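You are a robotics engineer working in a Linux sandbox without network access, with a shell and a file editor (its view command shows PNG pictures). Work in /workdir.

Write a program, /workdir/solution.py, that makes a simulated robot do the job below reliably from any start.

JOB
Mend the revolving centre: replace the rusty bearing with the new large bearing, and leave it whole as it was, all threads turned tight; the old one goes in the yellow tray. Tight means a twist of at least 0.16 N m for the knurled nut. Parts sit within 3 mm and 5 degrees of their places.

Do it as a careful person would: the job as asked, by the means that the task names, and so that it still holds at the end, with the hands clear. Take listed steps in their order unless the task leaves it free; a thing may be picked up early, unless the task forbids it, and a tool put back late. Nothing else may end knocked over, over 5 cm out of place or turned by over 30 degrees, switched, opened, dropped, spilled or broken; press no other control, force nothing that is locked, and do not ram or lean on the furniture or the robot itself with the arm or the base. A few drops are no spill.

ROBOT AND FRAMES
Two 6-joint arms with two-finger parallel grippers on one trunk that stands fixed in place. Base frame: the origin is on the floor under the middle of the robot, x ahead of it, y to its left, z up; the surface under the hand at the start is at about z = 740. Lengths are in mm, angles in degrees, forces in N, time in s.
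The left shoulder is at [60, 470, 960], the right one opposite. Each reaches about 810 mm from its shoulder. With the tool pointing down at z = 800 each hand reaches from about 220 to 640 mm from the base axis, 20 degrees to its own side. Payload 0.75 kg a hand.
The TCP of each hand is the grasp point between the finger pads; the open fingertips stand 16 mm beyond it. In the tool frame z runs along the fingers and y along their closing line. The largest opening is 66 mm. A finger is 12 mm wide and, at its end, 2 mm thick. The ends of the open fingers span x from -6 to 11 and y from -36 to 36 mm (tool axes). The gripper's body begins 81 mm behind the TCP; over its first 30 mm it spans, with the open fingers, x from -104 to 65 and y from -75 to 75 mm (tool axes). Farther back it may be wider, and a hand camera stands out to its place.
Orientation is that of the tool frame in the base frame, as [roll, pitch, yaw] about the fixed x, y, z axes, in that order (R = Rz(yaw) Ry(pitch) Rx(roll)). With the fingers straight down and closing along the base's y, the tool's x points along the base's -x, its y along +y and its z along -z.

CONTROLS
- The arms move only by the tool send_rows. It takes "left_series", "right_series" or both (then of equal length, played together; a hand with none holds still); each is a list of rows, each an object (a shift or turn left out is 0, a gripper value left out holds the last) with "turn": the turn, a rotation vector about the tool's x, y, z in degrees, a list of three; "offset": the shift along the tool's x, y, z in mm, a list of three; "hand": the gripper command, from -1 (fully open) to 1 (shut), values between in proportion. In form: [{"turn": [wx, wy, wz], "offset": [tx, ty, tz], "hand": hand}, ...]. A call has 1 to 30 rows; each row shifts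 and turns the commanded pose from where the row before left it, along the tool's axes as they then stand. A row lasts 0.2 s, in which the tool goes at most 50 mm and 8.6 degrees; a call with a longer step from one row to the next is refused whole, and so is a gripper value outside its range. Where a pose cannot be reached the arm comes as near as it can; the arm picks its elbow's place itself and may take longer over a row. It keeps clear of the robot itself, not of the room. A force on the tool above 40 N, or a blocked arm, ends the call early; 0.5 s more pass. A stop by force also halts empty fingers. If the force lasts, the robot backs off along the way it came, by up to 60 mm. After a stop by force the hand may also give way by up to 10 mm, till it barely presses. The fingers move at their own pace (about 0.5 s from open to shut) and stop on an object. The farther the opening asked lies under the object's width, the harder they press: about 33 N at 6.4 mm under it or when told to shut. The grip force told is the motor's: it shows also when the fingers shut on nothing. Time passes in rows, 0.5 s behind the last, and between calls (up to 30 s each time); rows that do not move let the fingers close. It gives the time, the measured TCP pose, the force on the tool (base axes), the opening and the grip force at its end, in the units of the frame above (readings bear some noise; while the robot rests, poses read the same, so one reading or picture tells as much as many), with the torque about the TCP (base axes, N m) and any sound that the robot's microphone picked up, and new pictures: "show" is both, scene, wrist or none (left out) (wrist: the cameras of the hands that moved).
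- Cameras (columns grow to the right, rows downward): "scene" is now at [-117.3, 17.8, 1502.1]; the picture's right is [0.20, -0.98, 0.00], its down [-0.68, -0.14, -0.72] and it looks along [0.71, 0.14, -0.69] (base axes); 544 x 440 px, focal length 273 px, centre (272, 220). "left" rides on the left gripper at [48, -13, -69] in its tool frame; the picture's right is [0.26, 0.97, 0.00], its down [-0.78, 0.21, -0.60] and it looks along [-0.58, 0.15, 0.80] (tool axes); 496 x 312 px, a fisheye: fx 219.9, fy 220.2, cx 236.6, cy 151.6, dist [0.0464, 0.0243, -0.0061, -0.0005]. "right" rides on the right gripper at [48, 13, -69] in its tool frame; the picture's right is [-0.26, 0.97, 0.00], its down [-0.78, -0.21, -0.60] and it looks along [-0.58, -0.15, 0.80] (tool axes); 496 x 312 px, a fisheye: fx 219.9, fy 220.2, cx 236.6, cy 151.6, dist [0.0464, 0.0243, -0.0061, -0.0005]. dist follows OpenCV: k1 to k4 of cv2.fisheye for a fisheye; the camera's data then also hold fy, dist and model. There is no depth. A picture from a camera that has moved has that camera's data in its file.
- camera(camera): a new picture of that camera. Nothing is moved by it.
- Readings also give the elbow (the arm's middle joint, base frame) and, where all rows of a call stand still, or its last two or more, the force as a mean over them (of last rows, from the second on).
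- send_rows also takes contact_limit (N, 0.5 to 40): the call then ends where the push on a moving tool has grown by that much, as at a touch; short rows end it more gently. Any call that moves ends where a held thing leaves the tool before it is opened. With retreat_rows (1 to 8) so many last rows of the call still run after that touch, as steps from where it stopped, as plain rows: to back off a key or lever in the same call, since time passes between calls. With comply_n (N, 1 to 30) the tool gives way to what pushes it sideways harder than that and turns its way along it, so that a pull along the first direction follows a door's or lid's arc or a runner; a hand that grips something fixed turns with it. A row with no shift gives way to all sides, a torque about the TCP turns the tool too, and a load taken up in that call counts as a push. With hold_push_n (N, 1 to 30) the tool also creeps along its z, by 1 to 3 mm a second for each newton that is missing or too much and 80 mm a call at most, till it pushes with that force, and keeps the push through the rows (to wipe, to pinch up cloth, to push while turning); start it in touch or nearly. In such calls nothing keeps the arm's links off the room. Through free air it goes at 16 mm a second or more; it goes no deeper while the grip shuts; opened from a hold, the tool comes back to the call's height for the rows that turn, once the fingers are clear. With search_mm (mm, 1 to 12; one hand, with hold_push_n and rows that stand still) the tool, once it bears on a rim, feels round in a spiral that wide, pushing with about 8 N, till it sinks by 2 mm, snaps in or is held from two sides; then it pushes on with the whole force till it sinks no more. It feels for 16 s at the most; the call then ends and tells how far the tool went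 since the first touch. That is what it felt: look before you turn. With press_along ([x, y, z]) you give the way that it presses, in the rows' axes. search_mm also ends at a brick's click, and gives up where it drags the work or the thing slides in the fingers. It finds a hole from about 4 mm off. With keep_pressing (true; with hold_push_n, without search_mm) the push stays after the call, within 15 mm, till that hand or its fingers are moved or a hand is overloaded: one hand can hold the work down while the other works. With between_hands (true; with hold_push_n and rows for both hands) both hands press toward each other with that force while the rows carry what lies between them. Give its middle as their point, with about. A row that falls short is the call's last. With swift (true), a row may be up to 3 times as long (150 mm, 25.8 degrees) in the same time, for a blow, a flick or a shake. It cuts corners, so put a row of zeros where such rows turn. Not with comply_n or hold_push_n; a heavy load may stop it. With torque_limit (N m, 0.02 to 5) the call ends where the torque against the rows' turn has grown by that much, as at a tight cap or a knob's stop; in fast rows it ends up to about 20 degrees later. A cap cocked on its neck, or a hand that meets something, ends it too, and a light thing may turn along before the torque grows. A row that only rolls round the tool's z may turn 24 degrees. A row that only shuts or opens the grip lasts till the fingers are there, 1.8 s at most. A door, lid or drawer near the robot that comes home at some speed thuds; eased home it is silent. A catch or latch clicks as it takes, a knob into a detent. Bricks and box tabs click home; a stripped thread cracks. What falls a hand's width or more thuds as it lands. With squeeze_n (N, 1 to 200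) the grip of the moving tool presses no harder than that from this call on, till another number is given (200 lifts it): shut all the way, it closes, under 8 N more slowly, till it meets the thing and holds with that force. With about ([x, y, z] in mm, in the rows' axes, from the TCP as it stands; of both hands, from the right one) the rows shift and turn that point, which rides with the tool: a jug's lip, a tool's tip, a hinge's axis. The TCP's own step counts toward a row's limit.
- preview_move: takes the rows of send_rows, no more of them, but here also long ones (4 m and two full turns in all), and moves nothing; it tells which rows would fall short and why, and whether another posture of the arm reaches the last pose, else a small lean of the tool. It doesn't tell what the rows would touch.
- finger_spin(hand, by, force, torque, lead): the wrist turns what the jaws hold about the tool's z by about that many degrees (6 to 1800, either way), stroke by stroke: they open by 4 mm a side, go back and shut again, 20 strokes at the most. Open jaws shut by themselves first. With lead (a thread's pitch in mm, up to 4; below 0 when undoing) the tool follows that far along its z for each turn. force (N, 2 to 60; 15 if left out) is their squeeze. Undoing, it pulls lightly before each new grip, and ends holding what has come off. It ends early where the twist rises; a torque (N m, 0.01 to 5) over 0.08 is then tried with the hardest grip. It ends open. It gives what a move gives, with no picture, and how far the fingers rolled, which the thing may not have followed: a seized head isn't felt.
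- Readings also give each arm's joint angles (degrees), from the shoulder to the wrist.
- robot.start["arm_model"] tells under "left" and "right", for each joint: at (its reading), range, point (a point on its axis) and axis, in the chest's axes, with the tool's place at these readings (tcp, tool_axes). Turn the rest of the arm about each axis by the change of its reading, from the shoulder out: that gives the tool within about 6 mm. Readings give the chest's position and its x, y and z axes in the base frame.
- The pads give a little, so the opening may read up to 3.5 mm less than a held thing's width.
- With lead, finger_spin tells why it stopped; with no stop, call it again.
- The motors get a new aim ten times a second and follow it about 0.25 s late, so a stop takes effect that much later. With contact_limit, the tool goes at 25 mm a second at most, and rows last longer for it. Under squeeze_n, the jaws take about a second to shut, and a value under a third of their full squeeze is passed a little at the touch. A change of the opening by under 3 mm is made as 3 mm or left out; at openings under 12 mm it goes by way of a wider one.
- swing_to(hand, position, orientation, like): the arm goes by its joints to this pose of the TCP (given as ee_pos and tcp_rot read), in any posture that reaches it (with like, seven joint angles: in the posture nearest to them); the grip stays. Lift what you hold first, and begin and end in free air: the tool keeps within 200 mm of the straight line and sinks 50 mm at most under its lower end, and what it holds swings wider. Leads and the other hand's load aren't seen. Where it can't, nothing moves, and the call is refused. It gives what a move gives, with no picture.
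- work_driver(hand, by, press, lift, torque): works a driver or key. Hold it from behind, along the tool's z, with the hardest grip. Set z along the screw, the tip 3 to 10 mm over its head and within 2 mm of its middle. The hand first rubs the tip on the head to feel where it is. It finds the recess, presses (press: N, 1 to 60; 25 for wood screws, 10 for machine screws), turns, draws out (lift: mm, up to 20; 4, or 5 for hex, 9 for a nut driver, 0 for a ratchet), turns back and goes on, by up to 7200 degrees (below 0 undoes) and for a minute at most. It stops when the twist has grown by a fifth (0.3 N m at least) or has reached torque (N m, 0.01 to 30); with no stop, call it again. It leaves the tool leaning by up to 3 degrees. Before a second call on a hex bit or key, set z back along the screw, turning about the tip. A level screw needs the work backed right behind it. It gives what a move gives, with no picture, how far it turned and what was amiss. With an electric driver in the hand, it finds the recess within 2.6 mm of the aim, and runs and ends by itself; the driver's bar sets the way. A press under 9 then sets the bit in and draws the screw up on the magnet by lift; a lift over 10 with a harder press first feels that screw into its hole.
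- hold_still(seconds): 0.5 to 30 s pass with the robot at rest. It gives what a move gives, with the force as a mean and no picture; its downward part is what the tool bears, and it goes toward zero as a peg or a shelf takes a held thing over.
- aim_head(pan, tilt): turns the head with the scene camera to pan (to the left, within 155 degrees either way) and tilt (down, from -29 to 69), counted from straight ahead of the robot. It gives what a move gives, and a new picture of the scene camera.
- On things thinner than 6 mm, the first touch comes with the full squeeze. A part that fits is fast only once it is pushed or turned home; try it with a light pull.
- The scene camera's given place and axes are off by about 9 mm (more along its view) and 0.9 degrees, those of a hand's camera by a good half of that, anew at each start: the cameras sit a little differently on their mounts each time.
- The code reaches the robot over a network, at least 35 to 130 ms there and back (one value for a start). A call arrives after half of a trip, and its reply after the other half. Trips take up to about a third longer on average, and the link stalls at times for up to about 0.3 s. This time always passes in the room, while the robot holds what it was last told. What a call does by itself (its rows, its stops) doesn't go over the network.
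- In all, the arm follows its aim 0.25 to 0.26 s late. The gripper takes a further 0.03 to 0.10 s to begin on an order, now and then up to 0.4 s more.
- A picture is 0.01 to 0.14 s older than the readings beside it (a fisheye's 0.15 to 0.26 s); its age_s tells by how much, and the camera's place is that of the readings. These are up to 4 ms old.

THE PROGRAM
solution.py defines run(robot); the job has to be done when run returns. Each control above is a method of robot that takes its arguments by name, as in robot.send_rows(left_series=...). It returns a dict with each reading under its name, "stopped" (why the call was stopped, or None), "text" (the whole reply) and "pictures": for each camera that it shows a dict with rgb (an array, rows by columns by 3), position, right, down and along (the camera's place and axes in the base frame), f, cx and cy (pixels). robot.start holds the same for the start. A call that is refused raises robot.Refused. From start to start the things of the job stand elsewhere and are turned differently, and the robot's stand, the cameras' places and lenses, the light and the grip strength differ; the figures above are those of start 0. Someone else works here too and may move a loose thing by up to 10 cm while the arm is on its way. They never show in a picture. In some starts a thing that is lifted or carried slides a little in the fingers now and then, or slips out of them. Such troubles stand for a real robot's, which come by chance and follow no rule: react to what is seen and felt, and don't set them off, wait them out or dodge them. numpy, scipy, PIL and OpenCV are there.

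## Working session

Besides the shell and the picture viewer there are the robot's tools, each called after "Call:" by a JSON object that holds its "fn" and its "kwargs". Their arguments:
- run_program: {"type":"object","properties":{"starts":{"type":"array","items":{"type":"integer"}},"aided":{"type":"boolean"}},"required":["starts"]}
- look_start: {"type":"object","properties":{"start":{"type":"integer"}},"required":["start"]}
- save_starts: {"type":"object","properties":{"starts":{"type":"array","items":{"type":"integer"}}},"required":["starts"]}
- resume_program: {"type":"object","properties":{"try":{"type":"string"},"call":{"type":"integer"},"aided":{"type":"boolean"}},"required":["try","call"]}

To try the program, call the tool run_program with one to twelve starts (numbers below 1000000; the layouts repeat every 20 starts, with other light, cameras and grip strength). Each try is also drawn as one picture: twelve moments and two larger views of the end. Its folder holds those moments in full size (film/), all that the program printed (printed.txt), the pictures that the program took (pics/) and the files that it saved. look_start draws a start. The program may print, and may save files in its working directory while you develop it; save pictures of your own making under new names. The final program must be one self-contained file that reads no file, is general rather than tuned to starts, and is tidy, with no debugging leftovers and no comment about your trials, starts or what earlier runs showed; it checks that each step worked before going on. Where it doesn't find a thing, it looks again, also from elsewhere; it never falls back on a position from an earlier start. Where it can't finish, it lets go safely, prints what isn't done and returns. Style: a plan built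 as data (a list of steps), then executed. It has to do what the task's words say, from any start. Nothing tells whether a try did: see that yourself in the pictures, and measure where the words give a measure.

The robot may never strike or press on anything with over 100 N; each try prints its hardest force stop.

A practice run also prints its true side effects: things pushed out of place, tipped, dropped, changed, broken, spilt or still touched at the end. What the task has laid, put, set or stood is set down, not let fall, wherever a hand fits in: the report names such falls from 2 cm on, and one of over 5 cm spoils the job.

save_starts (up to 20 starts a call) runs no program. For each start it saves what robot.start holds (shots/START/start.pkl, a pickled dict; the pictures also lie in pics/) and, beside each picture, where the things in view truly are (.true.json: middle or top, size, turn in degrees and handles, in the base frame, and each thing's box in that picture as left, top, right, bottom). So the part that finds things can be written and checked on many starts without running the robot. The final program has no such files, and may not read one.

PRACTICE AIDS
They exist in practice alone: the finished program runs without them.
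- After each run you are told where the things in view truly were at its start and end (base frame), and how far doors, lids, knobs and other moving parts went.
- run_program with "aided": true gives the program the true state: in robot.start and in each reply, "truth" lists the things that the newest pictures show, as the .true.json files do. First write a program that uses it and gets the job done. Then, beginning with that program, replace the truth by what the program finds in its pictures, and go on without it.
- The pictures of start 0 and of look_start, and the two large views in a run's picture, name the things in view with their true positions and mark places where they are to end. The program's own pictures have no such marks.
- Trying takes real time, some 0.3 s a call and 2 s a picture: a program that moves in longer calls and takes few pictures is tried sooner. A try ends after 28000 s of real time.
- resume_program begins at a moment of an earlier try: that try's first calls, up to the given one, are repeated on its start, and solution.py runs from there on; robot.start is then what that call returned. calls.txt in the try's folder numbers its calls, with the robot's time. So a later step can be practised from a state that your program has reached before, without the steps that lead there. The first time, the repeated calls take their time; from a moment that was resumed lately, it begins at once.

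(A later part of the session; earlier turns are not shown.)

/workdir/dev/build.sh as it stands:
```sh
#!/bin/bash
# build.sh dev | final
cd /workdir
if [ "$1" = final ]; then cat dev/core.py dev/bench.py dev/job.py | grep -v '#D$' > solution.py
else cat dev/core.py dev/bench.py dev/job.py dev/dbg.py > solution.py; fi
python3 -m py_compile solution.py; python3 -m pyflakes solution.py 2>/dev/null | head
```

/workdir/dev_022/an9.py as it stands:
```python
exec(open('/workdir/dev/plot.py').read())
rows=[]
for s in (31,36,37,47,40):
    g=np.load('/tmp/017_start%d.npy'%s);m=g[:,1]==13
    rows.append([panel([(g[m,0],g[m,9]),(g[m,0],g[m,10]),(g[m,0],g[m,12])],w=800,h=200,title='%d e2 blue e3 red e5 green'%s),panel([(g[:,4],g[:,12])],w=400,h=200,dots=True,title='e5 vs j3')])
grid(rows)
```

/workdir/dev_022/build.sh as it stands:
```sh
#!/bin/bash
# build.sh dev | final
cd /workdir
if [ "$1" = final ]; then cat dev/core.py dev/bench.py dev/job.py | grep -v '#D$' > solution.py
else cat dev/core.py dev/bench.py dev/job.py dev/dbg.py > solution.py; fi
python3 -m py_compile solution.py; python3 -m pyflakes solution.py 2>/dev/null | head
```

```bash
cd /workdir && cat dev/dbg.py dev/mock.py dev/ed.py dev/st.py dev/lib.py
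```

```text
# ---- DEBUG
import pickle,os,copy,traceback,time
np.set_printoptions(precision=1,suppress=True,linewidth=170)
FITS=[];_last=[];_R=[None]
ALL={p.name:p for p in (RUSTY,LARGE,SMALL,SPACER,CONE,COLLAR,NUT)}
class Logged:
    def __init__(s,robot):
        s._r=robot;s.start=robot.start;s.Refused=robot.Refused;s.log=[];s.shots=[];s.n=0;s.truth={};s.marks={};s.resume=None;s.clock=0;s.C=None
        if robot.start['clock']>0.5:
            name,step=open('/workdir/dev/resume.txt').read().split()
            d=pickle.load(open('/workdir/runs/%s/log.pkl'%name,'rb'));s.start=d['start'];s.resume=(int(step),d['marks'][int(step)]);s.n=s.resume[1]['n'];s.marks={k:v for k,v in d['marks'].items() if k<int(step)}
        for t in s.start.get('truth') or []:
            if t['name'] in ('knurled nut','cone head'): s.C=t['centre']
        if s.resume: s.C=s.resume[1]['C']
    def __getattr__(s,name):
        def g(**k):
            hit=name=='send_rows' and fault(k)
            r=getattr(s._r,name)(**k);s.n+=1
            if hit: r['stopped']='injected slip'
            s.clock=r.get('clock',s.clock)
            if r.get('pictures'):
                s.truth={t['name']:t for t in r.get('truth') or []}
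                if s.C is None and 'knurled nut' in s.truth: s.C=s.truth['knurled nut']['centre']
            if 'sound' in r.get('text','').lower() or 'heard' in r.get('text','').lower(): say('    SOUND',[l for l in r['text'].split('\n') if 'sound' in l.lower() or 'heard' in l.lower()])
            s.log.append((s.n,name,k,{a:b for a,b in r.items() if a!='text'}));return r
        return g
    def save(s): pickle.dump(dict(log=s.log,shots=s.shots,start=s.start,marks=s.marks,C=s.C),open('log.pkl','wb'))
_job=[None];_rng=[None]
RATE=float(open('/workdir/dev/faults.txt').read()) if os.path.exists('/workdir/dev/faults.txt') else 0
def fault(k):
    job=_job[0];arm=job and job.busy
    if not RATE or not arm or not arm.held: return False
    if _rng[0] is None: _rng[0]=np.random.default_rng(int(abs(1000*sum(job.robot.start['left_ee_pos']+job.robot.start['left_joint angles'])+job.robot.start['pictures']['left']['rgb'].sum())))
    rows=k.get(arm.side+'_series') or []
    if len(rows)<3 or 'torque_limit' in k or not any(any(r.get('offset',[0])) for r in rows): return False
    low=job.on_spindle(arm) and job.foot(arm)[2]<arm.held.entry-6
    for i in range(len(rows)):
        if _rng[0].random()<(0.1 if low else 1)/RATE:
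            rows=[dict(r) for r in rows[:i+3]];rows[i]['hand']=float(np.clip(1-(arm.opening+7)/33.3,-1,1))
            k[arm.side+'_series']=rows+[{},{},{'hand':1.0},{},{}][:30-len(rows)] if len(rows)<=25 else rows[:i+1][-25:]+[{},{},{'hand':1.0},{},{}]
            if len(rows)>25: k[arm.side+'_series']=rows[:24]+[{'hand':rows[i]['hand']},{},{},{'hand':1.0},{},{}]
            say('    INJECT',arm.held.name,i,len(rows));return True
    return False
def truth(part,bench):
    R=_R[0];t=R.truth.get(part.name)
    return None if t is None or R.C is None else '%s t%d'%(np.array(t['centre'])-[R.C[0],R.C[1],740+part.height/2],t['tilt'])
def overlay(pic,fits,text=''):
    im=cv2.resize(pic.rgb,None,fx=2,fy=2,interpolation=cv2.INTER_CUBIC)
    for fit,found in fits:
        e=fit.visible(found.frame)
        if len(e)==0: continue
        uv,_=fit.pixels(found.frame,e);t,n,w=fit.match(found.frame,e,2);ok=(np.abs(((t-uv)*n).sum(1))<1)&(w>0)
        for p,o in zip(uv,ok): cv2.circle(im,(int((p[0]*2+.5)*16),int((p[1]*2+.5)*16)),14,(0,255,0) if o else (255,0,0),-1,cv2.LINE_AA,4)
        text+=' %.2f/%d'%(found.share,found.weight)
    cv2.putText(im,text,(250,18),0,.55,(255,255,255),3);cv2.putText(im,text,(250,18),0,.55,(0,0,0),1)
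    return im
def flush():
    if _last:
        n,p=_last.pop();cv2.imwrite('v%03d.jpg'%n,overlay(p,FITS,str(n))[:,:,::-1])
        _R[0].shots[-1]['shares']=[(type(f.bodies[0][0]).__name__,g.share,g.weight,g.step) for f,g in FITS]
    FITS.clear()
def shot(arm,picture):
    flush();R=_R[0]
    R.shots.append(dict(n=R.n,side=arm.side,cam=arm.camera(),tool=arm.where,opening=arm.opening,held=arm.held and arm.held.name,hold=copy.copy(arm.hold),truth=R.truth))
    _last.append((len(R.shots),picture));say('   v%d call %d t%.0f'%(len(R.shots),R.n,R.clock))
_log=open('log.txt','w')
def say(*a): print(*a,file=_log,flush=True)
def _pack(v):
    if isinstance(v,Part): return ('PART',v.name)
    if isinstance(v,dict): return {_pack(k):_pack(x) for k,x in v.items()}
    if isinstance(v,(list,set)): return type(v)(_pack(x) for x in v)
    return copy.deepcopy(v)
def _unpack(v):
    if isinstance(v,tuple) and len(v)==2 and isinstance(v[0],str) and v[0]=='PART': return ALL[v[1]]
    if isinstance(v,dict): return {_unpack(k):_unpack(x) for k,x in v.items()}
    if isinstance(v,(list,set)): return type(v)(_unpack(x) for x in v)
    return v
def checkpoint(job,number,title):
    R=_R[0];_job[0]=job
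    if R.resume:
        step,m=R.resume
        if number<step: return True
        if number==step:
            job.bench=Bench.__new__(Bench);job.bench.__dict__.update(_unpack(m['bench']))
            by={a.side:a for a in job.arms}
            for d in m['arms']: by[d['side']].__dict__.update(_unpack(d))
            job.arms=[by[d['side']] for d in m['arms']];job.worker=job.arms[0];job.busy=by[m['busy']]
    if number:
        R.marks[number]=dict(n=R.n,C=R.C,bench=_pack(job.bench.__dict__),busy=job.busy.side,arms=[_pack({k:v for k,v in a.__dict__.items() if k not in ('robot','reply')}) for a in job.arms])
    say('STEP',number,title,'call',R.n,'t%.0f'%R.clock,'cpu%.0f'%time.process_time(),job.busy.sag if job.busy else '')
    return False
_run=run
if os.path.exists('/workdir/dev/plan.txt'): PLAN=eval(open('/workdir/dev/plan.txt').read())
def run(robot):
    _R[0]=R=Logged(robot)
    try: _run(R)
    except Exception:
        say(traceback.format_exc());print(traceback.format_exc()[-400:])
    finally: flush();R.save()
import sys,os,pickle,glob,time
os.makedirs('/tmp/mock',exist_ok=True);os.chdir('/tmp/mock')
exec(open('/workdir/solution.py').read())
class Mock:
    class Refused(Exception): pass
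    def __init__(s,k,move=None):
        if k<30: s.start,a,s.scene=pickle.load(open(sorted(glob.glob('/workdir/runs/*_start%d/scene.pkl'%k))[-1],'rb'))
        else:
            d=pickle.load(open(sorted(glob.glob('/workdir/runs/01[5-7]_start%d/log.pkl'%k))[-1],'rb'));s.start=d['start'];s.scene=[r for n,name,kk,r in d['log'] if name=='camera'][0]
        s.start=dict(s.start,clock=0)
        s.A={side:Arm(s,side,pose()) for side in ('left','right')};s.op={'left':66,'right':66};s.width=0;s.t=0;s.emin=99
        s.cmd={side:a.nominal(a.joints) for side,a in s.A.items()}
    def reply(s):
        r=dict(stopped=None,clock=s.t,text='')
        for side,a in s.A.items():
            F=a.nominal(a.joints);r[side+'_joint angles']=np.insert(a.joints,2,0);r[side+'_ee_pos']=F[:3,3];r[side+'_tcp_rot']=Rotation.from_matrix(F[:3,:3]).as_euler('xyz',degrees=True)
            r[side+'_opening']=s.op[side];r[side+'_ft_force']=[0,0,0];r[side+'_moment']=[0,0,0]
        return r
    def send_rows(s,left_series=None,right_series=None,swift=False,**k):
        side='left' if left_series else 'right';a=s.A[side];rows=left_series or right_series;assert len(rows)<=30
        q=a.joints+a.sag
        for row in rows:
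            o,t=row.get('offset',[0,0,0]),row.get('turn',[0,0,0]);m=3 if swift else 1
            assert np.linalg.norm(o)<=50*m and (np.linalg.norm(t)<=8.6*m or (np.linalg.norm(t)<=24.001 and not any(o) and not any(t[:2])))
            q0=q;s.cmd[side]=s.cmd[side]@nudge(np.r_[o,t]);q=a.solve_nominal(s.cmd[side],q);s.t+=.2
            assert q is not None and (q>a.limits[:,0]).all() and (q<a.limits[:,1]+1).all(),(q,q0,row)
            s.emin=min(s.emin,q[2]);s.j5=min(getattr(s,'j5',999),q[4])
            if 'hand' in row: s.op[side]=max(33.3*(1-row['hand']),s.width if row['hand']==1 else 0)
        a.joints=q-a.sag;s.t+=.6;return s.reply()
    def swing_to(s,hand,position,orientation,like):
        a=s.A[hand];s.cmd[hand]=pose(position,Rotation.from_euler('xyz',orientation,degrees=True).as_matrix());a.joints=np.array(like)[JOINTS]-a.sag;return s.reply()
    def aim_head(s,**k): return s.reply()
    def camera(s,camera): return dict(pictures=s.scene['pictures'] if camera=='scene' else s.start['pictures'])
g0=Job.grasp
def grasp(s,arm,part,frame,*a,**k): M.width=2*part.radius-1.4;return g0(s,arm,part,frame,*a,**k)
Job.grasp=grasp;Job.see_stand=lambda *a,**k:True;Job.see_held=lambda *a,**k:True;Arm.learn=lambda *a:None;shot=lambda *a:None
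Job.see_on_spindle=lambda s,arm,pic,part:part.seat
Job.scan=lambda s,arm,*a,**k:{p:np.r_[x,0] for p,x in s.bench.places.items()};Job.see_anyhow=lambda s,arm,pic,part,place,foot:FALL.pop(part,pose(foot));Job.see_again=lambda s,arm,part,frame:frame;FALL={};Job.tighten=lambda s:True
Job.nut_lifts=lambda s:True;THREAD_START=126;tn=Job.turn_nut;Job.turn_nut=lambda s,*a,**k:tn(s,*a,**k) or True
def ft(s,arm): s.travel(arm,s.view(arm,s.bench.tray[:3,3],330,0,10))
def lit(s,arm,heading): part=arm.held;s.set_down(arm,s.bench.tray[:2,3],TRAY_FLOOR,heading);ft(s,arm);del s.bench.places[part]
Job.find_tray=ft;Job.lay_in_tray=lit
sd=Job.set_down
def set_down(s,arm,place,level,heading): ev.append('%s>%s%s'%(arm.held.name[:3],arm.side[0],place.round(0).astype(int)));return sd(s,arm,place,level,heading)
Job.set_down=set_down;pk=Job.pick
def pick(s,carrier,part,foot):
    pk(s,carrier,part,foot)
    if carrier!=s.upright: ev.append('PICK %s %s lean%d j45 %s'%(part.name[:3],carrier[0].side[0],carrier[1],carrier[0].joints[3:5].round()))
Job.pick=pick;b0=Bench.__init__
def binit(s,p):
    b0(s,p);T={x['name']:x for x in M.start['truth']+M.scene['truth']};s.places[LARGE]=np.array(T['large bearing']['centre'][:2])-T['knurled nut']['centre'][:2]
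Bench.__init__=binit

if sys.argv[1]=='fall':
  rng=np.random.default_rng(1)
  for k in map(int,sys.argv[2:]):
    ev=[];M=Mock(k);job=Job(M);job.survey();job.remove(NUT);job.remove(COLLAR)
    for i in range(8):
        ev=[];t=time.time();part=(COLLAR,NUT)[i%4==3];tilt=(180,90,90,90)[i%4]
        while True:
            place=rng.uniform(-1,1,2)*[110,140]+[-70,60]
            if job.bench.heights(place,14,[part])==0 and job.bench.room_near(place)>30: break
        job.bench.places[part]=place;FALL[part]=level_frame(place,0,rng.uniform(0,360))@part.resting(tilt)
        r0=Job.release
        def rel(s,arm):
            f=arm.where@arm.hold;p=arm.held
            if tilt_of(f)>30: FALL[p]=f
            r0(s,arm)
        Job.release=rel
        try: job.find(job.worker,part)
        except Trouble as e: ev.append('FAIL '+str(e));FALL.clear();job.busy.held=None
        Job.release=r0;print(k,part.name[:3],tilt,place.round(),'cpu%.0f'%(time.time()-t),*ev,flush=True)
  sys.exit()
for k in map(int,sys.argv[1:]):
    M=Mock(k);ev=[];t=time.time();run(M);print(k,'t%.0f cpu%.0f elbow%.0f j5 %.0f'%(M.t,time.time()-t,M.emin,M.j5),*ev,flush=True)
def edit(f,*pairs):
    s=open(f).read()
    for a,b in pairs:
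        assert s.count(a)==1,(s.count(a),a)
        s=s.replace(a,b)
    open(f,'w').write(s)
def between(f,a,b,new):
    s=open(f).read();assert s.count(a)==1,(s.count(a),a)
    i=s.index(a);j=s.index(b,i+1);open(f,'w').write(s[:i]+new+s[j:])
import sys,glob,re,numpy as np
np.set_printoptions(precision=1,suppress=True,linewidth=170)
for d in sorted(glob.glob('/workdir/runs/%s_*'%sys.argv[1])):
    L=open(d+'/log.txt').read().split('\n')
    S=np.array([[float(x) for x in re.sub(r'[\[\]]',' ',l).split()[1:5]] for l in L if l.startswith('    settle')])
    xy=np.hypot(S[:,0],S[:,1])
    print(d[-11:],'n',len(S),'xy',np.percentile(xy,[50,90,100]),'z',np.percentile(abs(S[:,2]),[50,90,100]),'tries',np.bincount(S[:,3].astype(int))[1:],'trouble',sum('TROUBLE' in l for l in L),'sound',sum('SOUND' in l for l in L),[l for l in L if l.startswith('END')])
import pickle,sys,glob,os,numpy as np,cv2
src=''.join(open('/workdir/dev/%s.py'%n).read() for n in ('core','bench','job'))
def say(*a): pass
FITS=[]
exec(src)
np.set_printoptions(precision=2,suppress=True,linewidth=170)
ALL={p.name:p for p in (RUSTY,LARGE,SMALL,SPACER,CONE,COLLAR,NUT)}
def load(run):
    d=pickle.load(open('/workdir/runs/%s/log.pkl'%run,'rb'));by={n:r for n,name,k,r in d['log']}
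    out=[]
    for i,s in enumerate(d['shots']):
        s=dict(s);s['v']=i+1;s['pic']=Picture(by[s['n']]['pictures'][s['side']]);s['run']=run
        cam_in_tool=inverse(s['tool'])@s['cam'];s['screens']=[(Fingers(s['opening']),inverse(cam_in_tool))]
        if s['held']: s['screens'].append((ALL[s['held']].outline,inverse(cam_in_tool)@s['hold']))
        s['true']={n:(np.array(t['centre'])-[d['C'][0],d['C'][1],740+ALL[n].height/2],t['tilt']) for n,t in s['truth'].items() if n in ALL}
        out.append(s)
    return d,out
```

```bash
cd /workdir && echo 250 > dev/faults.txt && bash dev/build.sh dev && python3 dev/mock.py 20 29 2>&1 | grep -v STEP | tail -5; cat dev/an9.py
```

```text
20 t862 cpu15 elbow24 j5 32 knu>l[-104   72] fla>l[-56 120] con>l[-136   -8] sma>l[-152  120] bra>l[-184   56] rus>l[-168 -104] PICK rus r lean0 j45 [-0. 79.] rus>r[ -78 -252] PICK lar l lean27 j45 [-0. 46.] lar>l[-88 184] con>l[-136   -8]
discard: the arm was stopped: injected slip
mount: the arm was stopped: injected slip
mount: the arm was stopped: injected slip
29 t852 cpu13 elbow24 j5 31 knu>r[ -98 -104] fla>r[ -34 -136] con>r[  46 -136] sma>r[-162  -72] bra>r[ -98 -168] rus>r[-146    8] rus>r[-146    8] PICK rus r lean3 j45 [-0. 56.] rus>r[ -88 -315] con>r[-130  -24] fla>r[ -34 -136]
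exec(open('/workdir/dev/lib.py').read())
import time
def unpack(v):
    if isinstance(v,tuple) and len(v)==2 and isinstance(v[0],str) and v[0]=='PART': return ALL[v[1]]
    if isinstance(v,dict): return {unpack(k):unpack(x) for k,x in v.items()}
    return v
class Stub:
    held=None
    def __init__(s,shot): s.s=shot
    def camera(s): return s.s['cam']
    def finger_screen(s): return s.s['screens'][0]
def job_at(d,s):
    m=[m for k,m in sorted(d['marks'].items()) if m['n']<=s['n']][-1]
    j=Job.__new__(Job);j.bench=Bench.__new__(Bench);j.bench.__dict__.update(unpack(m['bench']));j.worker=Stub(s)
    j.bench.places={ALL[n]:t[0][:2] for n,t in s['true'].items() if t[0][2]<40};
    for p in j.bench.places: j.bench.stack.pop(p,None)
    return j
LOG=[]
def say(*a): LOG.append(' '.join(map(str,a)))
def truth(p,b): return '%s t%d'%S['true'][p.name]
if __name__=='__main__':
  for run in sys.argv[1:]:
    d,shots=load(run)
    for S in shots:
        if S['held'] or S['tool'][2,3]>125 or S['n']<d['marks'][1]['n']: continue
        j=job_at(d,S);aim=S['cam'][:3,3]+140*S['tool'][:3,:3]@[-.26,0,.97]
        for p,place in list(j.bench.places.items()):
            if np.linalg.norm(place-aim[:2])>35: continue
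            LOG.clear();t=time.time();foot=j.scan(j.worker,S['pic']).get(p);f=j.see_anyhow(j.worker,S['pic'],p,place,foot)
            res='none' if f is None else 'stand' if tilt_of(f)<6 and f[2,3]<5 else 'FALLEN'
            an=[l for l in LOG if 'anyhow' in l]
            if an or res!='stand': print(run,S['v'],res,'%.1fs'%(time.time()-t),an[0][10:] if an else (p.name,truth(p,0)))
```

Call:
{"fn": "run_program", "kwargs": {"starts": [80,81,82,83,84,85,86,87,88,89,90,91], "aided": true}}

```text
start 80: the program ran to its end; ended at 1168 s after 642 calls; force stops 0; side effects: none; picture: runs/023_start80/film.png
truly, at the start (base frame, mm): large bearing middle [541.0, 14.0, 745.0], turned 93.0 degrees; cone head middle [530.0, 140.0, 829.0], turned -90.0 degrees; knurled nut middle [530.0, 140.0, 871.0], turned -90.0 degrees; scrap tray top [451.0, -113.0, 744.0], turned -55.0 degrees; yellow tray middle [451.0, -113.0, 752.0], turned -55.0 degrees; leaflet middle [713.0, 226.0, 873.0], turned -96.0 degrees
truly, at the end (base frame, mm): cone head middle [530.0, 140.0, 830.0], turned -66.0 degrees; flanged collar middle [530.0, 140.0, 853.0], turned -71.0 degrees; knurled nut middle [530.0, 140.0, 871.0], turned 34.0 degrees; rusty bearing middle [453.0, -109.0, 749.0], turned -105.0 degrees; scrap tray top [453.0, -113.0, 744.0], turned -55.0 degrees
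discard: the rusty bearing has left the fingers
mount: the arm was stopped: injected slip
recover: the large bearing has left the fingers
mount: the cone head has left the fingers

start 81: the program ran to its end; ended at 865 s after 484 calls; force stops 0; side effects: centre nut on the floor; picture: runs/023_start81/film.png
truly, at the start (base frame, mm): large bearing middle [531.0, 57.0, 745.0], turned 49.0 degrees; cone head middle [480.0, 140.0, 829.0], turned -90.0 degrees; flanged collar middle [480.0, 140.0, 852.0], turned -90.0 degrees; knurled nut middle [480.0, 140.0, 871.0], turned -90.0 degrees; scrap tray top [386.0, 19.0, 744.0], turned -157.0 degrees; yellow tray middle [386.0, 19.0, 752.0], turned -157.0 degrees
truly, at the end (base frame, mm): cone head middle [480.0, 140.0, 830.0], turned -94.0 degrees; flanged collar middle [480.0, 140.0, 852.0], turned -91.0 degrees; rusty bearing middle [387.0, 19.0, 749.0], turned -107.0 degrees; scrap tray top [385.0, 19.0, 744.0], turned -157.0 degrees
remove: the knurled nut has left the fingers
recover: no hand gets at the fallen knurled nut
mount: the large bearing has left the fingers
mount: the brass spacer has left the fingers
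mount: the brass spacer has left the fingers
mount: the small bearing has left the fingers
mount: the arm was stopped: injected slip
recover: the small bearing has left the fingers
mount: the arm was stopped: injected slip
recover: the cone head has left the fingers
fasten: no hand gets at the fallen knurled nut
fasten: no hand gets at the fallen knurled nut
fasten: no hand gets at the fallen knurled nut
fasten: no hand gets at the fallen knurled nut
not done: screw the knurled nut tight

start 82: the program ran to its end; ended at 1033 s after 576 calls; force stops 0; side effects: rusty bearing was dropped, not set down; picture: runs/023_start82/film.png
truly, at the start (base frame, mm): large bearing middle [568.0, 31.0, 745.0], turned -21.0 degrees; cone head middle [480.0, 90.0, 829.0], turned -90.0 degrees; flanged collar middle [480.0, 90.0, 852.0], turned -90.0 degrees; knurled nut middle [480.0, 90.0, 871.0], turned -90.0 degrees; scrap tray top [342.0, 26.0, 744.0], turned -27.0 degrees; yellow tray middle [342.0, 26.0, 752.0], turned -27.0 degrees
truly, at the end (base frame, mm): cone head middle [480.0, 90.0, 830.0], turned -80.0 degrees; flanged collar middle [480.0, 90.0, 853.0], turned -96.0 degrees; knurled nut middle [480.0, 90.0, 871.0], turned 136.0 degrees; rusty bearing middle [343.0, 24.0, 749.0], turned -64.0 degrees; scrap tray top [343.0, 24.0, 744.0], turned -27.0 degrees
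discard: the rusty bearing has left the fingers
mount: the cone head has left the fingers

start 83: the program ran to its end; ended at 613 s after 357 calls; force stops 0; side effects: none; picture: runs/023_start83/film.png
truly, at the start (base frame, mm): large bearing middle [481.0, 33.0, 745.0], turned -147.0 degrees; cone head middle [480.0, 140.0, 829.0], turned -90.0 degrees; flanged collar middle [480.0, 140.0, 852.0], turned -90.0 degrees; knurled nut middle [480.0, 140.0, 871.0], turned -90.0 degrees; scrap tray top [328.0, -17.0, 744.0], turned 9.0 degrees; yellow tray middle [328.0, -17.0, 752.0], turned 9.0 degrees
truly, at the end (base frame, mm): 
remove: the knurled nut has left the fingers
remove: the cone head has left the fingers
remove: the brass spacer has left the fingers
discard: the arm was stopped: injected slip
discard: the rusty bearing has left the fingers
mount: the large bearing has left the fingers
recover: no hand gets at the fallen large bearing
mount: no hand gets at the fallen large bearing
mount: no hand gets at the fallen large bearing
mount: no hand gets at the fallen large bearing
not done: fit the new large bearing; put back the brass spacer; put back the small bearing; put back the cone head; put back the flanged collar; screw the knurled nut tight

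start 84: the program ran to its end; ended at 654 s after 361 calls; force stops 0; side effects: none; picture: runs/023_start84/film.png
truly, at the start (base frame, mm): large bearing middle [364.0, 157.0, 745.0], turned -43.0 degrees; cone head middle [430.0, 140.0, 829.0], turned -90.0 degrees; flanged collar middle [430.0, 140.0, 852.0], turned -90.0 degrees; knurled nut middle [430.0, 140.0, 871.0], turned -90.0 degrees; scrap tray top [374.0, -47.0, 744.0], turned -109.0 degrees; yellow tray middle [374.0, -47.0, 752.0], turned -109.0 degrees
truly, at the end (base frame, mm): large bearing middle [254.0, 164.0, 745.0], turned 130.0 degrees; brass spacer middle [303.0, 104.0, 747.0], turned -108.0 degrees; small bearing middle [355.0, 310.0, 744.0], turned -84.0 degrees; cone head middle [417.0, 264.0, 764.0], turned -79.0 degrees; flanged collar middle [287.0, 182.0, 751.0], turned -100.0 degrees; knurled nut middle [337.0, 232.0, 747.0], turned 178.0 degrees; rusty bearing middle [375.0, -44.0, 749.0], turned -120.0 degrees; scrap tray top [375.0, -46.0, 744.0], turned -109.0 degrees
mount: the large bearing has left the fingers
recover: the large bearing is no longer where it was
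mount: no hand gets at the fallen large bearing
mount: the large bearing is no longer where it was
mount: no hand gets at the fallen large bearing
not done: fit the new large bearing; put back the brass spacer; put back the small bearing; put back the cone head; put back the flanged collar; screw the knurled nut tight

start 85: the program ran to its end; ended at 1150 s after 627 calls; force stops 0; side effects: none; picture: runs/023_start85/film.png
truly, at the start (base frame, mm): large bearing middle [542.0, 16.0, 745.0], turned 157.0 degrees; cone head middle [480.0, 90.0, 829.0], turned -90.0 degrees; flanged collar middle [480.0, 90.0, 852.0], turned -90.0 degrees; knurled nut middle [480.0, 90.0, 871.0], turned -90.0 degrees; scrap tray top [333.0, -101.0, 744.0], turned 20.0 degrees; yellow tray middle [333.0, -101.0, 752.0], turned 20.0 degrees; leaflet middle [697.0, 0.0, 873.0], turned -90.0 degrees
truly, at the end (base frame, mm): large bearing middle [480.0, 90.0, 813.0], turned 104.0 degrees; brass spacer middle [480.0, 90.0, 825.0], turned -95.0 degrees; small bearing middle [480.0, 90.0, 837.0], turned -99.0 degrees; cone head middle [211.0, 4.0, 767.0], turned -152.0 degrees; flanged collar middle [425.0, 209.0, 751.0], turned -86.0 degrees; knurled nut middle [379.0, 161.0, 747.0], turned 125.0 degrees; rusty bearing middle [333.0, -101.0, 749.0], turned 160.0 degrees; scrap tray top [333.0, -101.0, 744.0], turned 20.0 degrees; yellow tray middle [333.0, -101.0, 752.0], turned 20.0 degrees
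remove: the cone head has left the fingers
recover: the cone head is not to be found
discard: the arm was stopped: injected slip
recover: the rusty bearing has left the fingers
discard: the rusty bearing has left the fingers
mount: the arm was stopped: a row fell short
mount: the arm was stopped: a row fell short
mount: the arm was stopped: a row fell short
mount: the arm was stopped: a row fell short
not done: put back the cone head; put back the flanged collar; screw the knurled nut tight

start 86: the program ran to its end; ended at 1051 s after 553 calls; force stops 0; side effects: none; picture: runs/023_start86/film.png
truly, at the start (base frame, mm): large bearing middle [373.0, 86.0, 745.0], turned -1.0 degrees; cone head middle [480.0, 90.0, 829.0], turned -90.0 degrees; flanged collar middle [480.0, 90.0, 852.0], turned -90.0 degrees; knurled nut middle [480.0, 90.0, 871.0], turned -90.0 degrees; scrap tray top [494.0, -94.0, 744.0], turned -102.0 degrees; yellow tray middle [494.0, -94.0, 752.0], turned -102.0 degrees; leaflet middle [730.0, 26.0, 873.0], turned -106.0 degrees
truly, at the end (base frame, mm): large bearing middle [480.0, 90.0, 813.0], turned 12.0 degrees; brass spacer middle [387.0, 273.0, 753.0], turned -96.0 degrees; small bearing middle [340.0, 225.0, 744.0], turned -90.0 degrees; cone head middle [453.0, 224.0, 764.0], turned -80.0 degrees; flanged collar middle [324.0, 159.0, 751.0], turned -97.0 degrees; knurled nut middle [405.0, 255.0, 747.0], turned -164.0 degrees; rusty bearing middle [497.0, -90.0, 749.0], turned -134.0 degrees; scrap tray top [495.0, -93.0, 744.0], turned -102.0 degrees
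remove: something is in the way of the brass spacer
mount: the brass spacer is not to be found
mount: the brass spacer is not to be found
mount: the brass spacer is no longer where it was
mount: no hand gets at the fallen brass spacer
not done: put back the brass spacer; put back the small bearing; put back the cone head; put back the flanged collar; screw the knurled nut tight

start 87: the program ran to its end; ended at 1246 s after 713 calls; force stops 0; side effects: none; picture: runs/023_start87/film.png
truly, at the start (base frame, mm): large bearing middle [392.0, 117.0, 745.0], turned -49.0 degrees; cone head middle [480.0, 90.0, 829.0], turned -90.0 degrees; flanged collar middle [480.0, 90.0, 852.0], turned -90.0 degrees; knurled nut middle [480.0, 90.0, 871.0], turned -90.0 degrees; scrap tray top [367.0, -184.0, 744.0], turned -119.0 degrees; yellow tray middle [367.0, -184.0, 752.0], turned -119.0 degrees; leaflet middle [675.0, 174.0, 873.0], turned -81.0 degrees
truly, at the end (base frame, mm): 
remove: the knurled nut has left the fingers
remove: the flanged collar has left the fingers
mount: the large bearing has left the fingers
mount: the large bearing has left the fingers
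mount: the large bearing has left the fingers
mount: the cone head has left the fingers
mount: the flanged collar has left the fingers

start 88: the program ran to its end; ended at 982 s after 557 calls; force stops 0; side effects: none; picture: runs/023_start88/film.png
truly, at the start (base frame, mm): large bearing middle [438.0, 102.0, 745.0], turned -23.0 degrees; cone head middle [430.0, 190.0, 829.0], turned -90.0 degrees; flanged collar middle [430.0, 190.0, 852.0], turned -90.0 degrees; knurled nut middle [430.0, 190.0, 871.0], turned -90.0 degrees; scrap tray top [409.0, -144.0, 744.0], turned -55.0 degrees; yellow tray middle [409.0, -144.0, 752.0], turned -55.0 degrees; leaflet middle [743.0, 98.0, 873.0], turned -99.0 degrees
truly, at the end (base frame, mm): cone head middle [430.0, 190.0, 829.0], turned -91.0 degrees; rusty bearing middle [410.0, -141.0, 749.0], turned -135.0 degrees; scrap tray top [409.0, -144.0, 744.0], turned -55.0 degrees; yellow tray middle [409.0, -144.0, 752.0], turned -55.0 degrees
remove: the knurled nut has left the fingers
recover: the fingers missed the knurled nut
remove: the flanged collar has left the fingers
remove: the flanged collar has left the fingers
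remove: the arm was stopped: injected slip
recover: the arm was stopped: injected slip
mount: the large bearing is no longer where it was
mount: the flanged collar has left the fingers
fasten: no hand gets at the fallen knurled nut
fasten: the knurled nut is no longer where it was
fasten: no hand gets at the fallen knurled nut
fasten: no hand gets at the fallen knurled nut
not done: screw the knurled nut tight

start 89: the program ran to its end; ended at 664 s after 351 calls; force stops 0; side effects: rusty bearing was dropped, not set down; picture: runs/023_start89/film.png
truly, at the start (base frame, mm): large bearing middle [354.0, -43.0, 745.0], turned -97.0 degrees; cone head middle [430.0, -10.0, 829.0], turned -90.0 degrees; flanged collar middle [430.0, -10.0, 852.0], turned -90.0 degrees; knurled nut middle [430.0, -10.0, 871.0], turned -90.0 degrees; scrap tray top [340.0, -328.0, 744.0], turned -106.0 degrees; yellow tray middle [340.0, -328.0, 752.0], turned -106.0 degrees
truly, at the end (base frame, mm): large bearing middle [354.0, -43.0, 745.0], turned -97.0 degrees; brass spacer middle [456.0, 114.0, 747.0], turned -79.0 degrees; small bearing middle [310.0, 19.0, 744.0], turned -96.0 degrees; cone head middle [311.0, 160.0, 764.0], turned -88.0 degrees; flanged collar middle [389.0, 129.0, 751.0], turned 83.0 degrees; knurled nut middle [334.0, 84.0, 747.0], turned 9.0 degrees; rusty bearing middle [184.0, -173.0, 745.0], turned -17.0 degrees; scrap tray top [340.0, -328.0, 744.0], turned -106.0 degrees; yellow tray middle [340.0, -328.0, 752.0], turned -106.0 degrees
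remove: the knurled nut has left the fingers
discard: the rusty bearing has left the fingers
discard: the rusty bearing has left the fingers
recover: the arm was stopped: a row fell short
discard: the arm was stopped: a row fell short
discard: the arm was stopped: a row fell short
not done: put the rusty bearing in the tray; fit the new large bearing; put back the brass spacer; put back the small bearing; put back the cone head; put back the flanged collar; screw the knurled nut tight

start 90: the program ran to its end; ended at 1032 s after 578 calls; force stops 0; side effects: none; picture: runs/023_start90/film.png
truly, at the start (base frame, mm): large bearing middle [400.0, 28.0, 745.0], turned -73.0 degrees; cone head middle [430.0, 140.0, 829.0], turned -90.0 degrees; flanged collar middle [430.0, 140.0, 852.0], turned -90.0 degrees; knurled nut middle [430.0, 140.0, 871.0], turned -90.0 degrees; scrap tray top [445.0, -140.0, 744.0], turned -68.0 degrees; yellow tray middle [445.0, -140.0, 752.0], turned -68.0 degrees; leaflet middle [643.0, 29.0, 873.0], turned -89.0 degrees
truly, at the end (base frame, mm): cone head middle [430.0, 140.0, 830.0], turned -160.0 degrees; flanged collar middle [430.0, 140.0, 853.0], turned -90.0 degrees; knurled nut middle [430.0, 140.0, 871.0], turned 36.0 degrees; rusty bearing middle [451.0, -137.0, 749.0], turned 171.0 degrees; scrap tray top [446.0, -139.0, 744.0], turned -68.0 degrees; yellow tray middle [446.0, -139.0, 752.0], turned -68.0 degrees
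remove: the cone head has left the fingers
remove: the cone head has left the fingers
discard: the rusty bearing has left the fingers
mount: the arm was stopped: injected slip
recover: the cone head has left the fingers

start 91: the program ran to its end; ended at 1130 s after 663 calls; force stops 0; side effects: none; picture: runs/023_start91/film.png
truly, at the start (base frame, mm): large bearing middle [444.0, -50.0, 745.0], turned 169.0 degrees; cone head middle [430.0, 40.0, 829.0], turned -90.0 degrees; knurled nut middle [430.0, 40.0, 871.0], turned -90.0 degrees; scrap tray top [555.0, -212.0, 744.0], turned -119.0 degrees; leaflet middle [645.0, 128.0, 873.0], turned -94.0 degrees
truly, at the end (base frame, mm): cone head middle [430.0, 40.0, 830.0], turned -84.0 degrees; flanged collar middle [430.0, 40.0, 853.0], turned -87.0 degrees; knurled nut middle [430.0, 40.0, 871.0], turned 107.0 degrees; rusty bearing middle [552.0, -210.0, 749.0], turned -132.0 degrees; scrap tray top [555.0, -212.0, 744.0], turned -119.0 degrees; yellow tray middle [555.0, -212.0, 752.0], turned -119.0 degrees
remove: the knurled nut has left the fingers
mount: the arm was stopped: injected slip
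recover: the large bearing has left the fingers
mount: the brass spacer has left the fingers
mount: the small bearing has left the fingers
mount: the small bearing has left the fingers
```

```bash
cd /workdir && for s in 81 83 84; do echo "=== $s"; grep -n -E "INJECT|GRIP|TROUBLE|anyhow|search|SOUND|MISS|again.*t[1-9][0-9]" runs/023_start$s/log.txt | cut -c1-170 | head -40; done
```

```text
=== 81
48:    INJECT knurled nut 15 18
49:    SOUND ['heard: thud']
51:    GRIP knurled nut 0.0 [-74.7  33.4 137.6]
52:TROUBLE remove the knurled nut has left the fingers
53:    SOUND ['heard: thud, thud']
57:    search knurled nut [-74.7  33.4] 0.13 [-127.7 -120.6] [-5007. -3293.  -740.] t0
60:    anyhow knurled nut 0.21 0.66 least 0.55 [-118.4  -88.5   10.9] t87 [-5007. -3293.  -740.] t0
61:TROUBLE recover no hand gets at the fallen knurled nut
156:    INJECT large bearing 10 13
158:    GRIP large bearing 0.0 [-22.8 199.3  37.9]
159:TROUBLE mount the large bearing has left the fingers
171:    again large bearing 0.75 [-0.  -0.2  0.2 -0.2 -0.4  0. ] [-26.6 200.5  -0.1] [-19. 202.   0.] t180
199:    INJECT brass spacer 8 11
200:    SOUND ['heard: thud']
202:    GRIP brass spacer 0.0 [ 16.8 123.7 101.7]
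203:TROUBLE mount the brass spacer has left the fingers
212:    anyhow brass spacer 0.30 0.70 least 0.79 [ 13.4 128.1  -0. ] t0 [ 19.  128.   -0.5] t0
221:    INJECT brass spacer 10 13
224:    GRIP brass spacer 9.4 [  1.4  -1.3 119.9]
225:TROUBLE mount the brass spacer has left the fingers
239:    INJECT small bearing 7 8
241:    GRIP small bearing 0.0 [-142.2   -4.9   22. ]
242:TROUBLE mount the small bearing has left the fingers
261:    INJECT small bearing 2 5
263:TROUBLE mount the arm was stopped: injected slip
264:    GRIP small bearing 0.0 [  0.2  -0.4 146.4]
265:TROUBLE recover the small bearing has left the fingers
286:    anyhow cone head 0.17 0.53 least 0.63 [-62.3 122.3   0.1] t0 [-58. 124.   0.] t0
294:    INJECT cone head 0 3
296:TROUBLE mount the arm was stopped: injected slip
297:    GRIP cone head 9.5 [  2.8  -1.6 117.8]
298:TROUBLE recover the cone head has left the fingers
321:    anyhow knurled nut 0.13 0.66 least 0.55 [-122.   -92.3   10.8] t98 [-5007. -3293.  -740.] t0
322:TROUBLE fasten no hand gets at the fallen knurled nut
324:    anyhow knurled nut 0.14 0.68 least 0.55 [-145.4 -103.8   10.8] t102 [-5007. -3293.  -740.] t0
325:TROUBLE fasten no hand gets at the fallen knurled nut
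327:    anyhow knurled nut 0.12 0.67 least 0.55 [-139.1 -100.3   10.8] t101 [-5007. -3293.  -740.] t0
328:TROUBLE fasten no hand gets at the fallen knurled nut
330:    anyhow knurled nut 0.13 0.66 least 0.55 [-144.1 -102.2   10.8] t98 [-5007. -3293.  -740.] t0
331:TROUBLE fasten no hand gets at the fallen knurled nut
=== 83
54:    INJECT knurled nut 3 6
56:    GRIP knurled nut 0.0 [-98.6  85.4  22.1]
57:TROUBLE remove the knurled nut has left the fingers
82:    INJECT cone head 16 17
84:    GRIP cone head 0.0 [ -0.3  -1.3 153.4]
85:TROUBLE remove the cone head has left the fingers
134:    INJECT brass spacer 13 14
135:    SOUND ['heard: thud']
137:    GRIP brass spacer 0.0 [-78.9 153.1 112. ]
138:TROUBLE remove the brass spacer has left the fingers
169:    INJECT rusty bearing 6 9
171:TROUBLE discard the arm was stopped: injected slip
187:    INJECT rusty bearing 1 4
189:    GRIP rusty bearing 0.0 [ 10.5 150.8  17.8]
190:TROUBLE discard the rusty bearing has left the fingers
221:    SOUND ['heard: thud']
223:    GRIP large bearing 0.0 [ 35.4 141.6 113.6]
224:TROUBLE mount the large bearing has left the fingers
227:    anyhow large bearing 0.41 0.02 least 0.55 [ 16.4 118.7  -0. ] t0 None
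229:    search large bearing [ 35.4 141.6] 0.26 [177.4 131.6] None
231:    anyhow large bearing 0.39 0.56 least 0.55 [171.4 123.6  18.8] t53 [-73. 152.   0.] t0
232:TROUBLE recover no hand gets at the fallen large bearing
234:    anyhow large bearing 0.38 0.89 least 0.55 [160.3 101.1  17.7] t49 [-73. 152.   0.] t0
235:TROUBLE mount no hand gets at the fallen large bearing
237:    anyhow large bearing 0.39 0.86 least 0.55 [166.  105.4  14.9] t54 [-73. 152.   0.] t0
238:TROUBLE mount no hand gets at the fallen large bearing
240:    anyhow large bearing 0.39 0.79 least 0.55 [170.1 113.1  14.6] t53 [-73. 152.   0.] t0
241:TROUBLE mount no hand gets at the fallen large bearing
=== 84
170:    INJECT large bearing 2 5
172:    GRIP large bearing 0.0 [-14.1   2.7 152.5]
173:TROUBLE mount the large bearing has left the fingers
181:    search large bearing [-14.1   2.7] 0.28 [ 65.9 -36.3] [-176.   24.    0.] t180
185:    anyhow large bearing 0.38 0.00 least 0.55 [ 72.9 -65.3  -0. ] t0 [-176.   24.    0.] t180
187:    search large bearing [115.9   2.7] 0.28 [241.9  12.7] [-176.   24.    0.] t180
189:    anyhow large bearing 0.41 0.50 least 0.55 [247.2  23.7  28.1] t55 [-176.   24.    0.] t180
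191:    search large bearing [ 50.9 115.3] 0.33 [-47.1 -54.7] [-176.   24.    0.] t180
196:    anyhow large bearing 0.39 0.78 least 0.55 [-22.8 -61.7  12.4] t107 [-176.   24.    0.] t180
198:    again large bearing 0.19 [-0.1  1.1 -7.5 -0.1  0.5 -0. ] [-21.8 -54.5  10.2] [-176.   24.    0.] t180
199:TROUBLE recover the large bearing is no longer where it was
205:    anyhow large bearing 0.42 0.17 least 0.55 [-25.3 -68.9   0.1] t0 [-176.   24.    0.] t180
207:    search large bearing [-22.8 -61.7] 0.35 [ 60.2 108.3] [-176.   24.    0.] t180
217:    anyhow large bearing 0.33 0.00 least 0.55 [ 61.2 125.2  -0. ] t0 [-176.   24.    0.] t180
219:    search large bearing [107.2 -61.7] 0.24 [240.2   4.3] [-176.   24.    0.] t180
222:    anyhow large bearing 0.27 0.55 least 0.55 [248.9  24.   19.9] t40 [-176.   24.    0.] t180
223:TROUBLE mount no hand gets at the fallen large bearing
226:    anyhow large bearing 0.34 0.41 least 0.55 [245.9  41.4  16. ] t39 [-176.   24.    0.] t180
228:    search large bearing [248.9  24. ] 0.29 [249.9  53. ] [-176.   24.    0.] t180
231:    anyhow large bearing 0.28 0.88 least 0.55 [237.1  42.7  12.7] t45 [-176.   24.    0.] t180
233:    again large bearing 0.32 [-0.3 -0.9 -0.7 -0.  -0.2 -0. ] [236.2  41.9  12.4] [-176.   24.    0.] t180
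234:TROUBLE mount the large bearing is no longer where it was
236:    anyhow large bearing 0.29 0.33 least 0.55 [240.4  65.2  11.4] t38 [-176.   24.    0.] t180
238:    search large bearing [237.1  42.7] 0.33 [248.1  41.7] [-176.   24.    0.] t180
240:    anyhow large bearing 0.38 0.60 least 0.55 [247.   56.5  22.4] t52 [-176.   24.    0.] t180
241:TROUBLE mount no hand gets at the fallen large bearing
```

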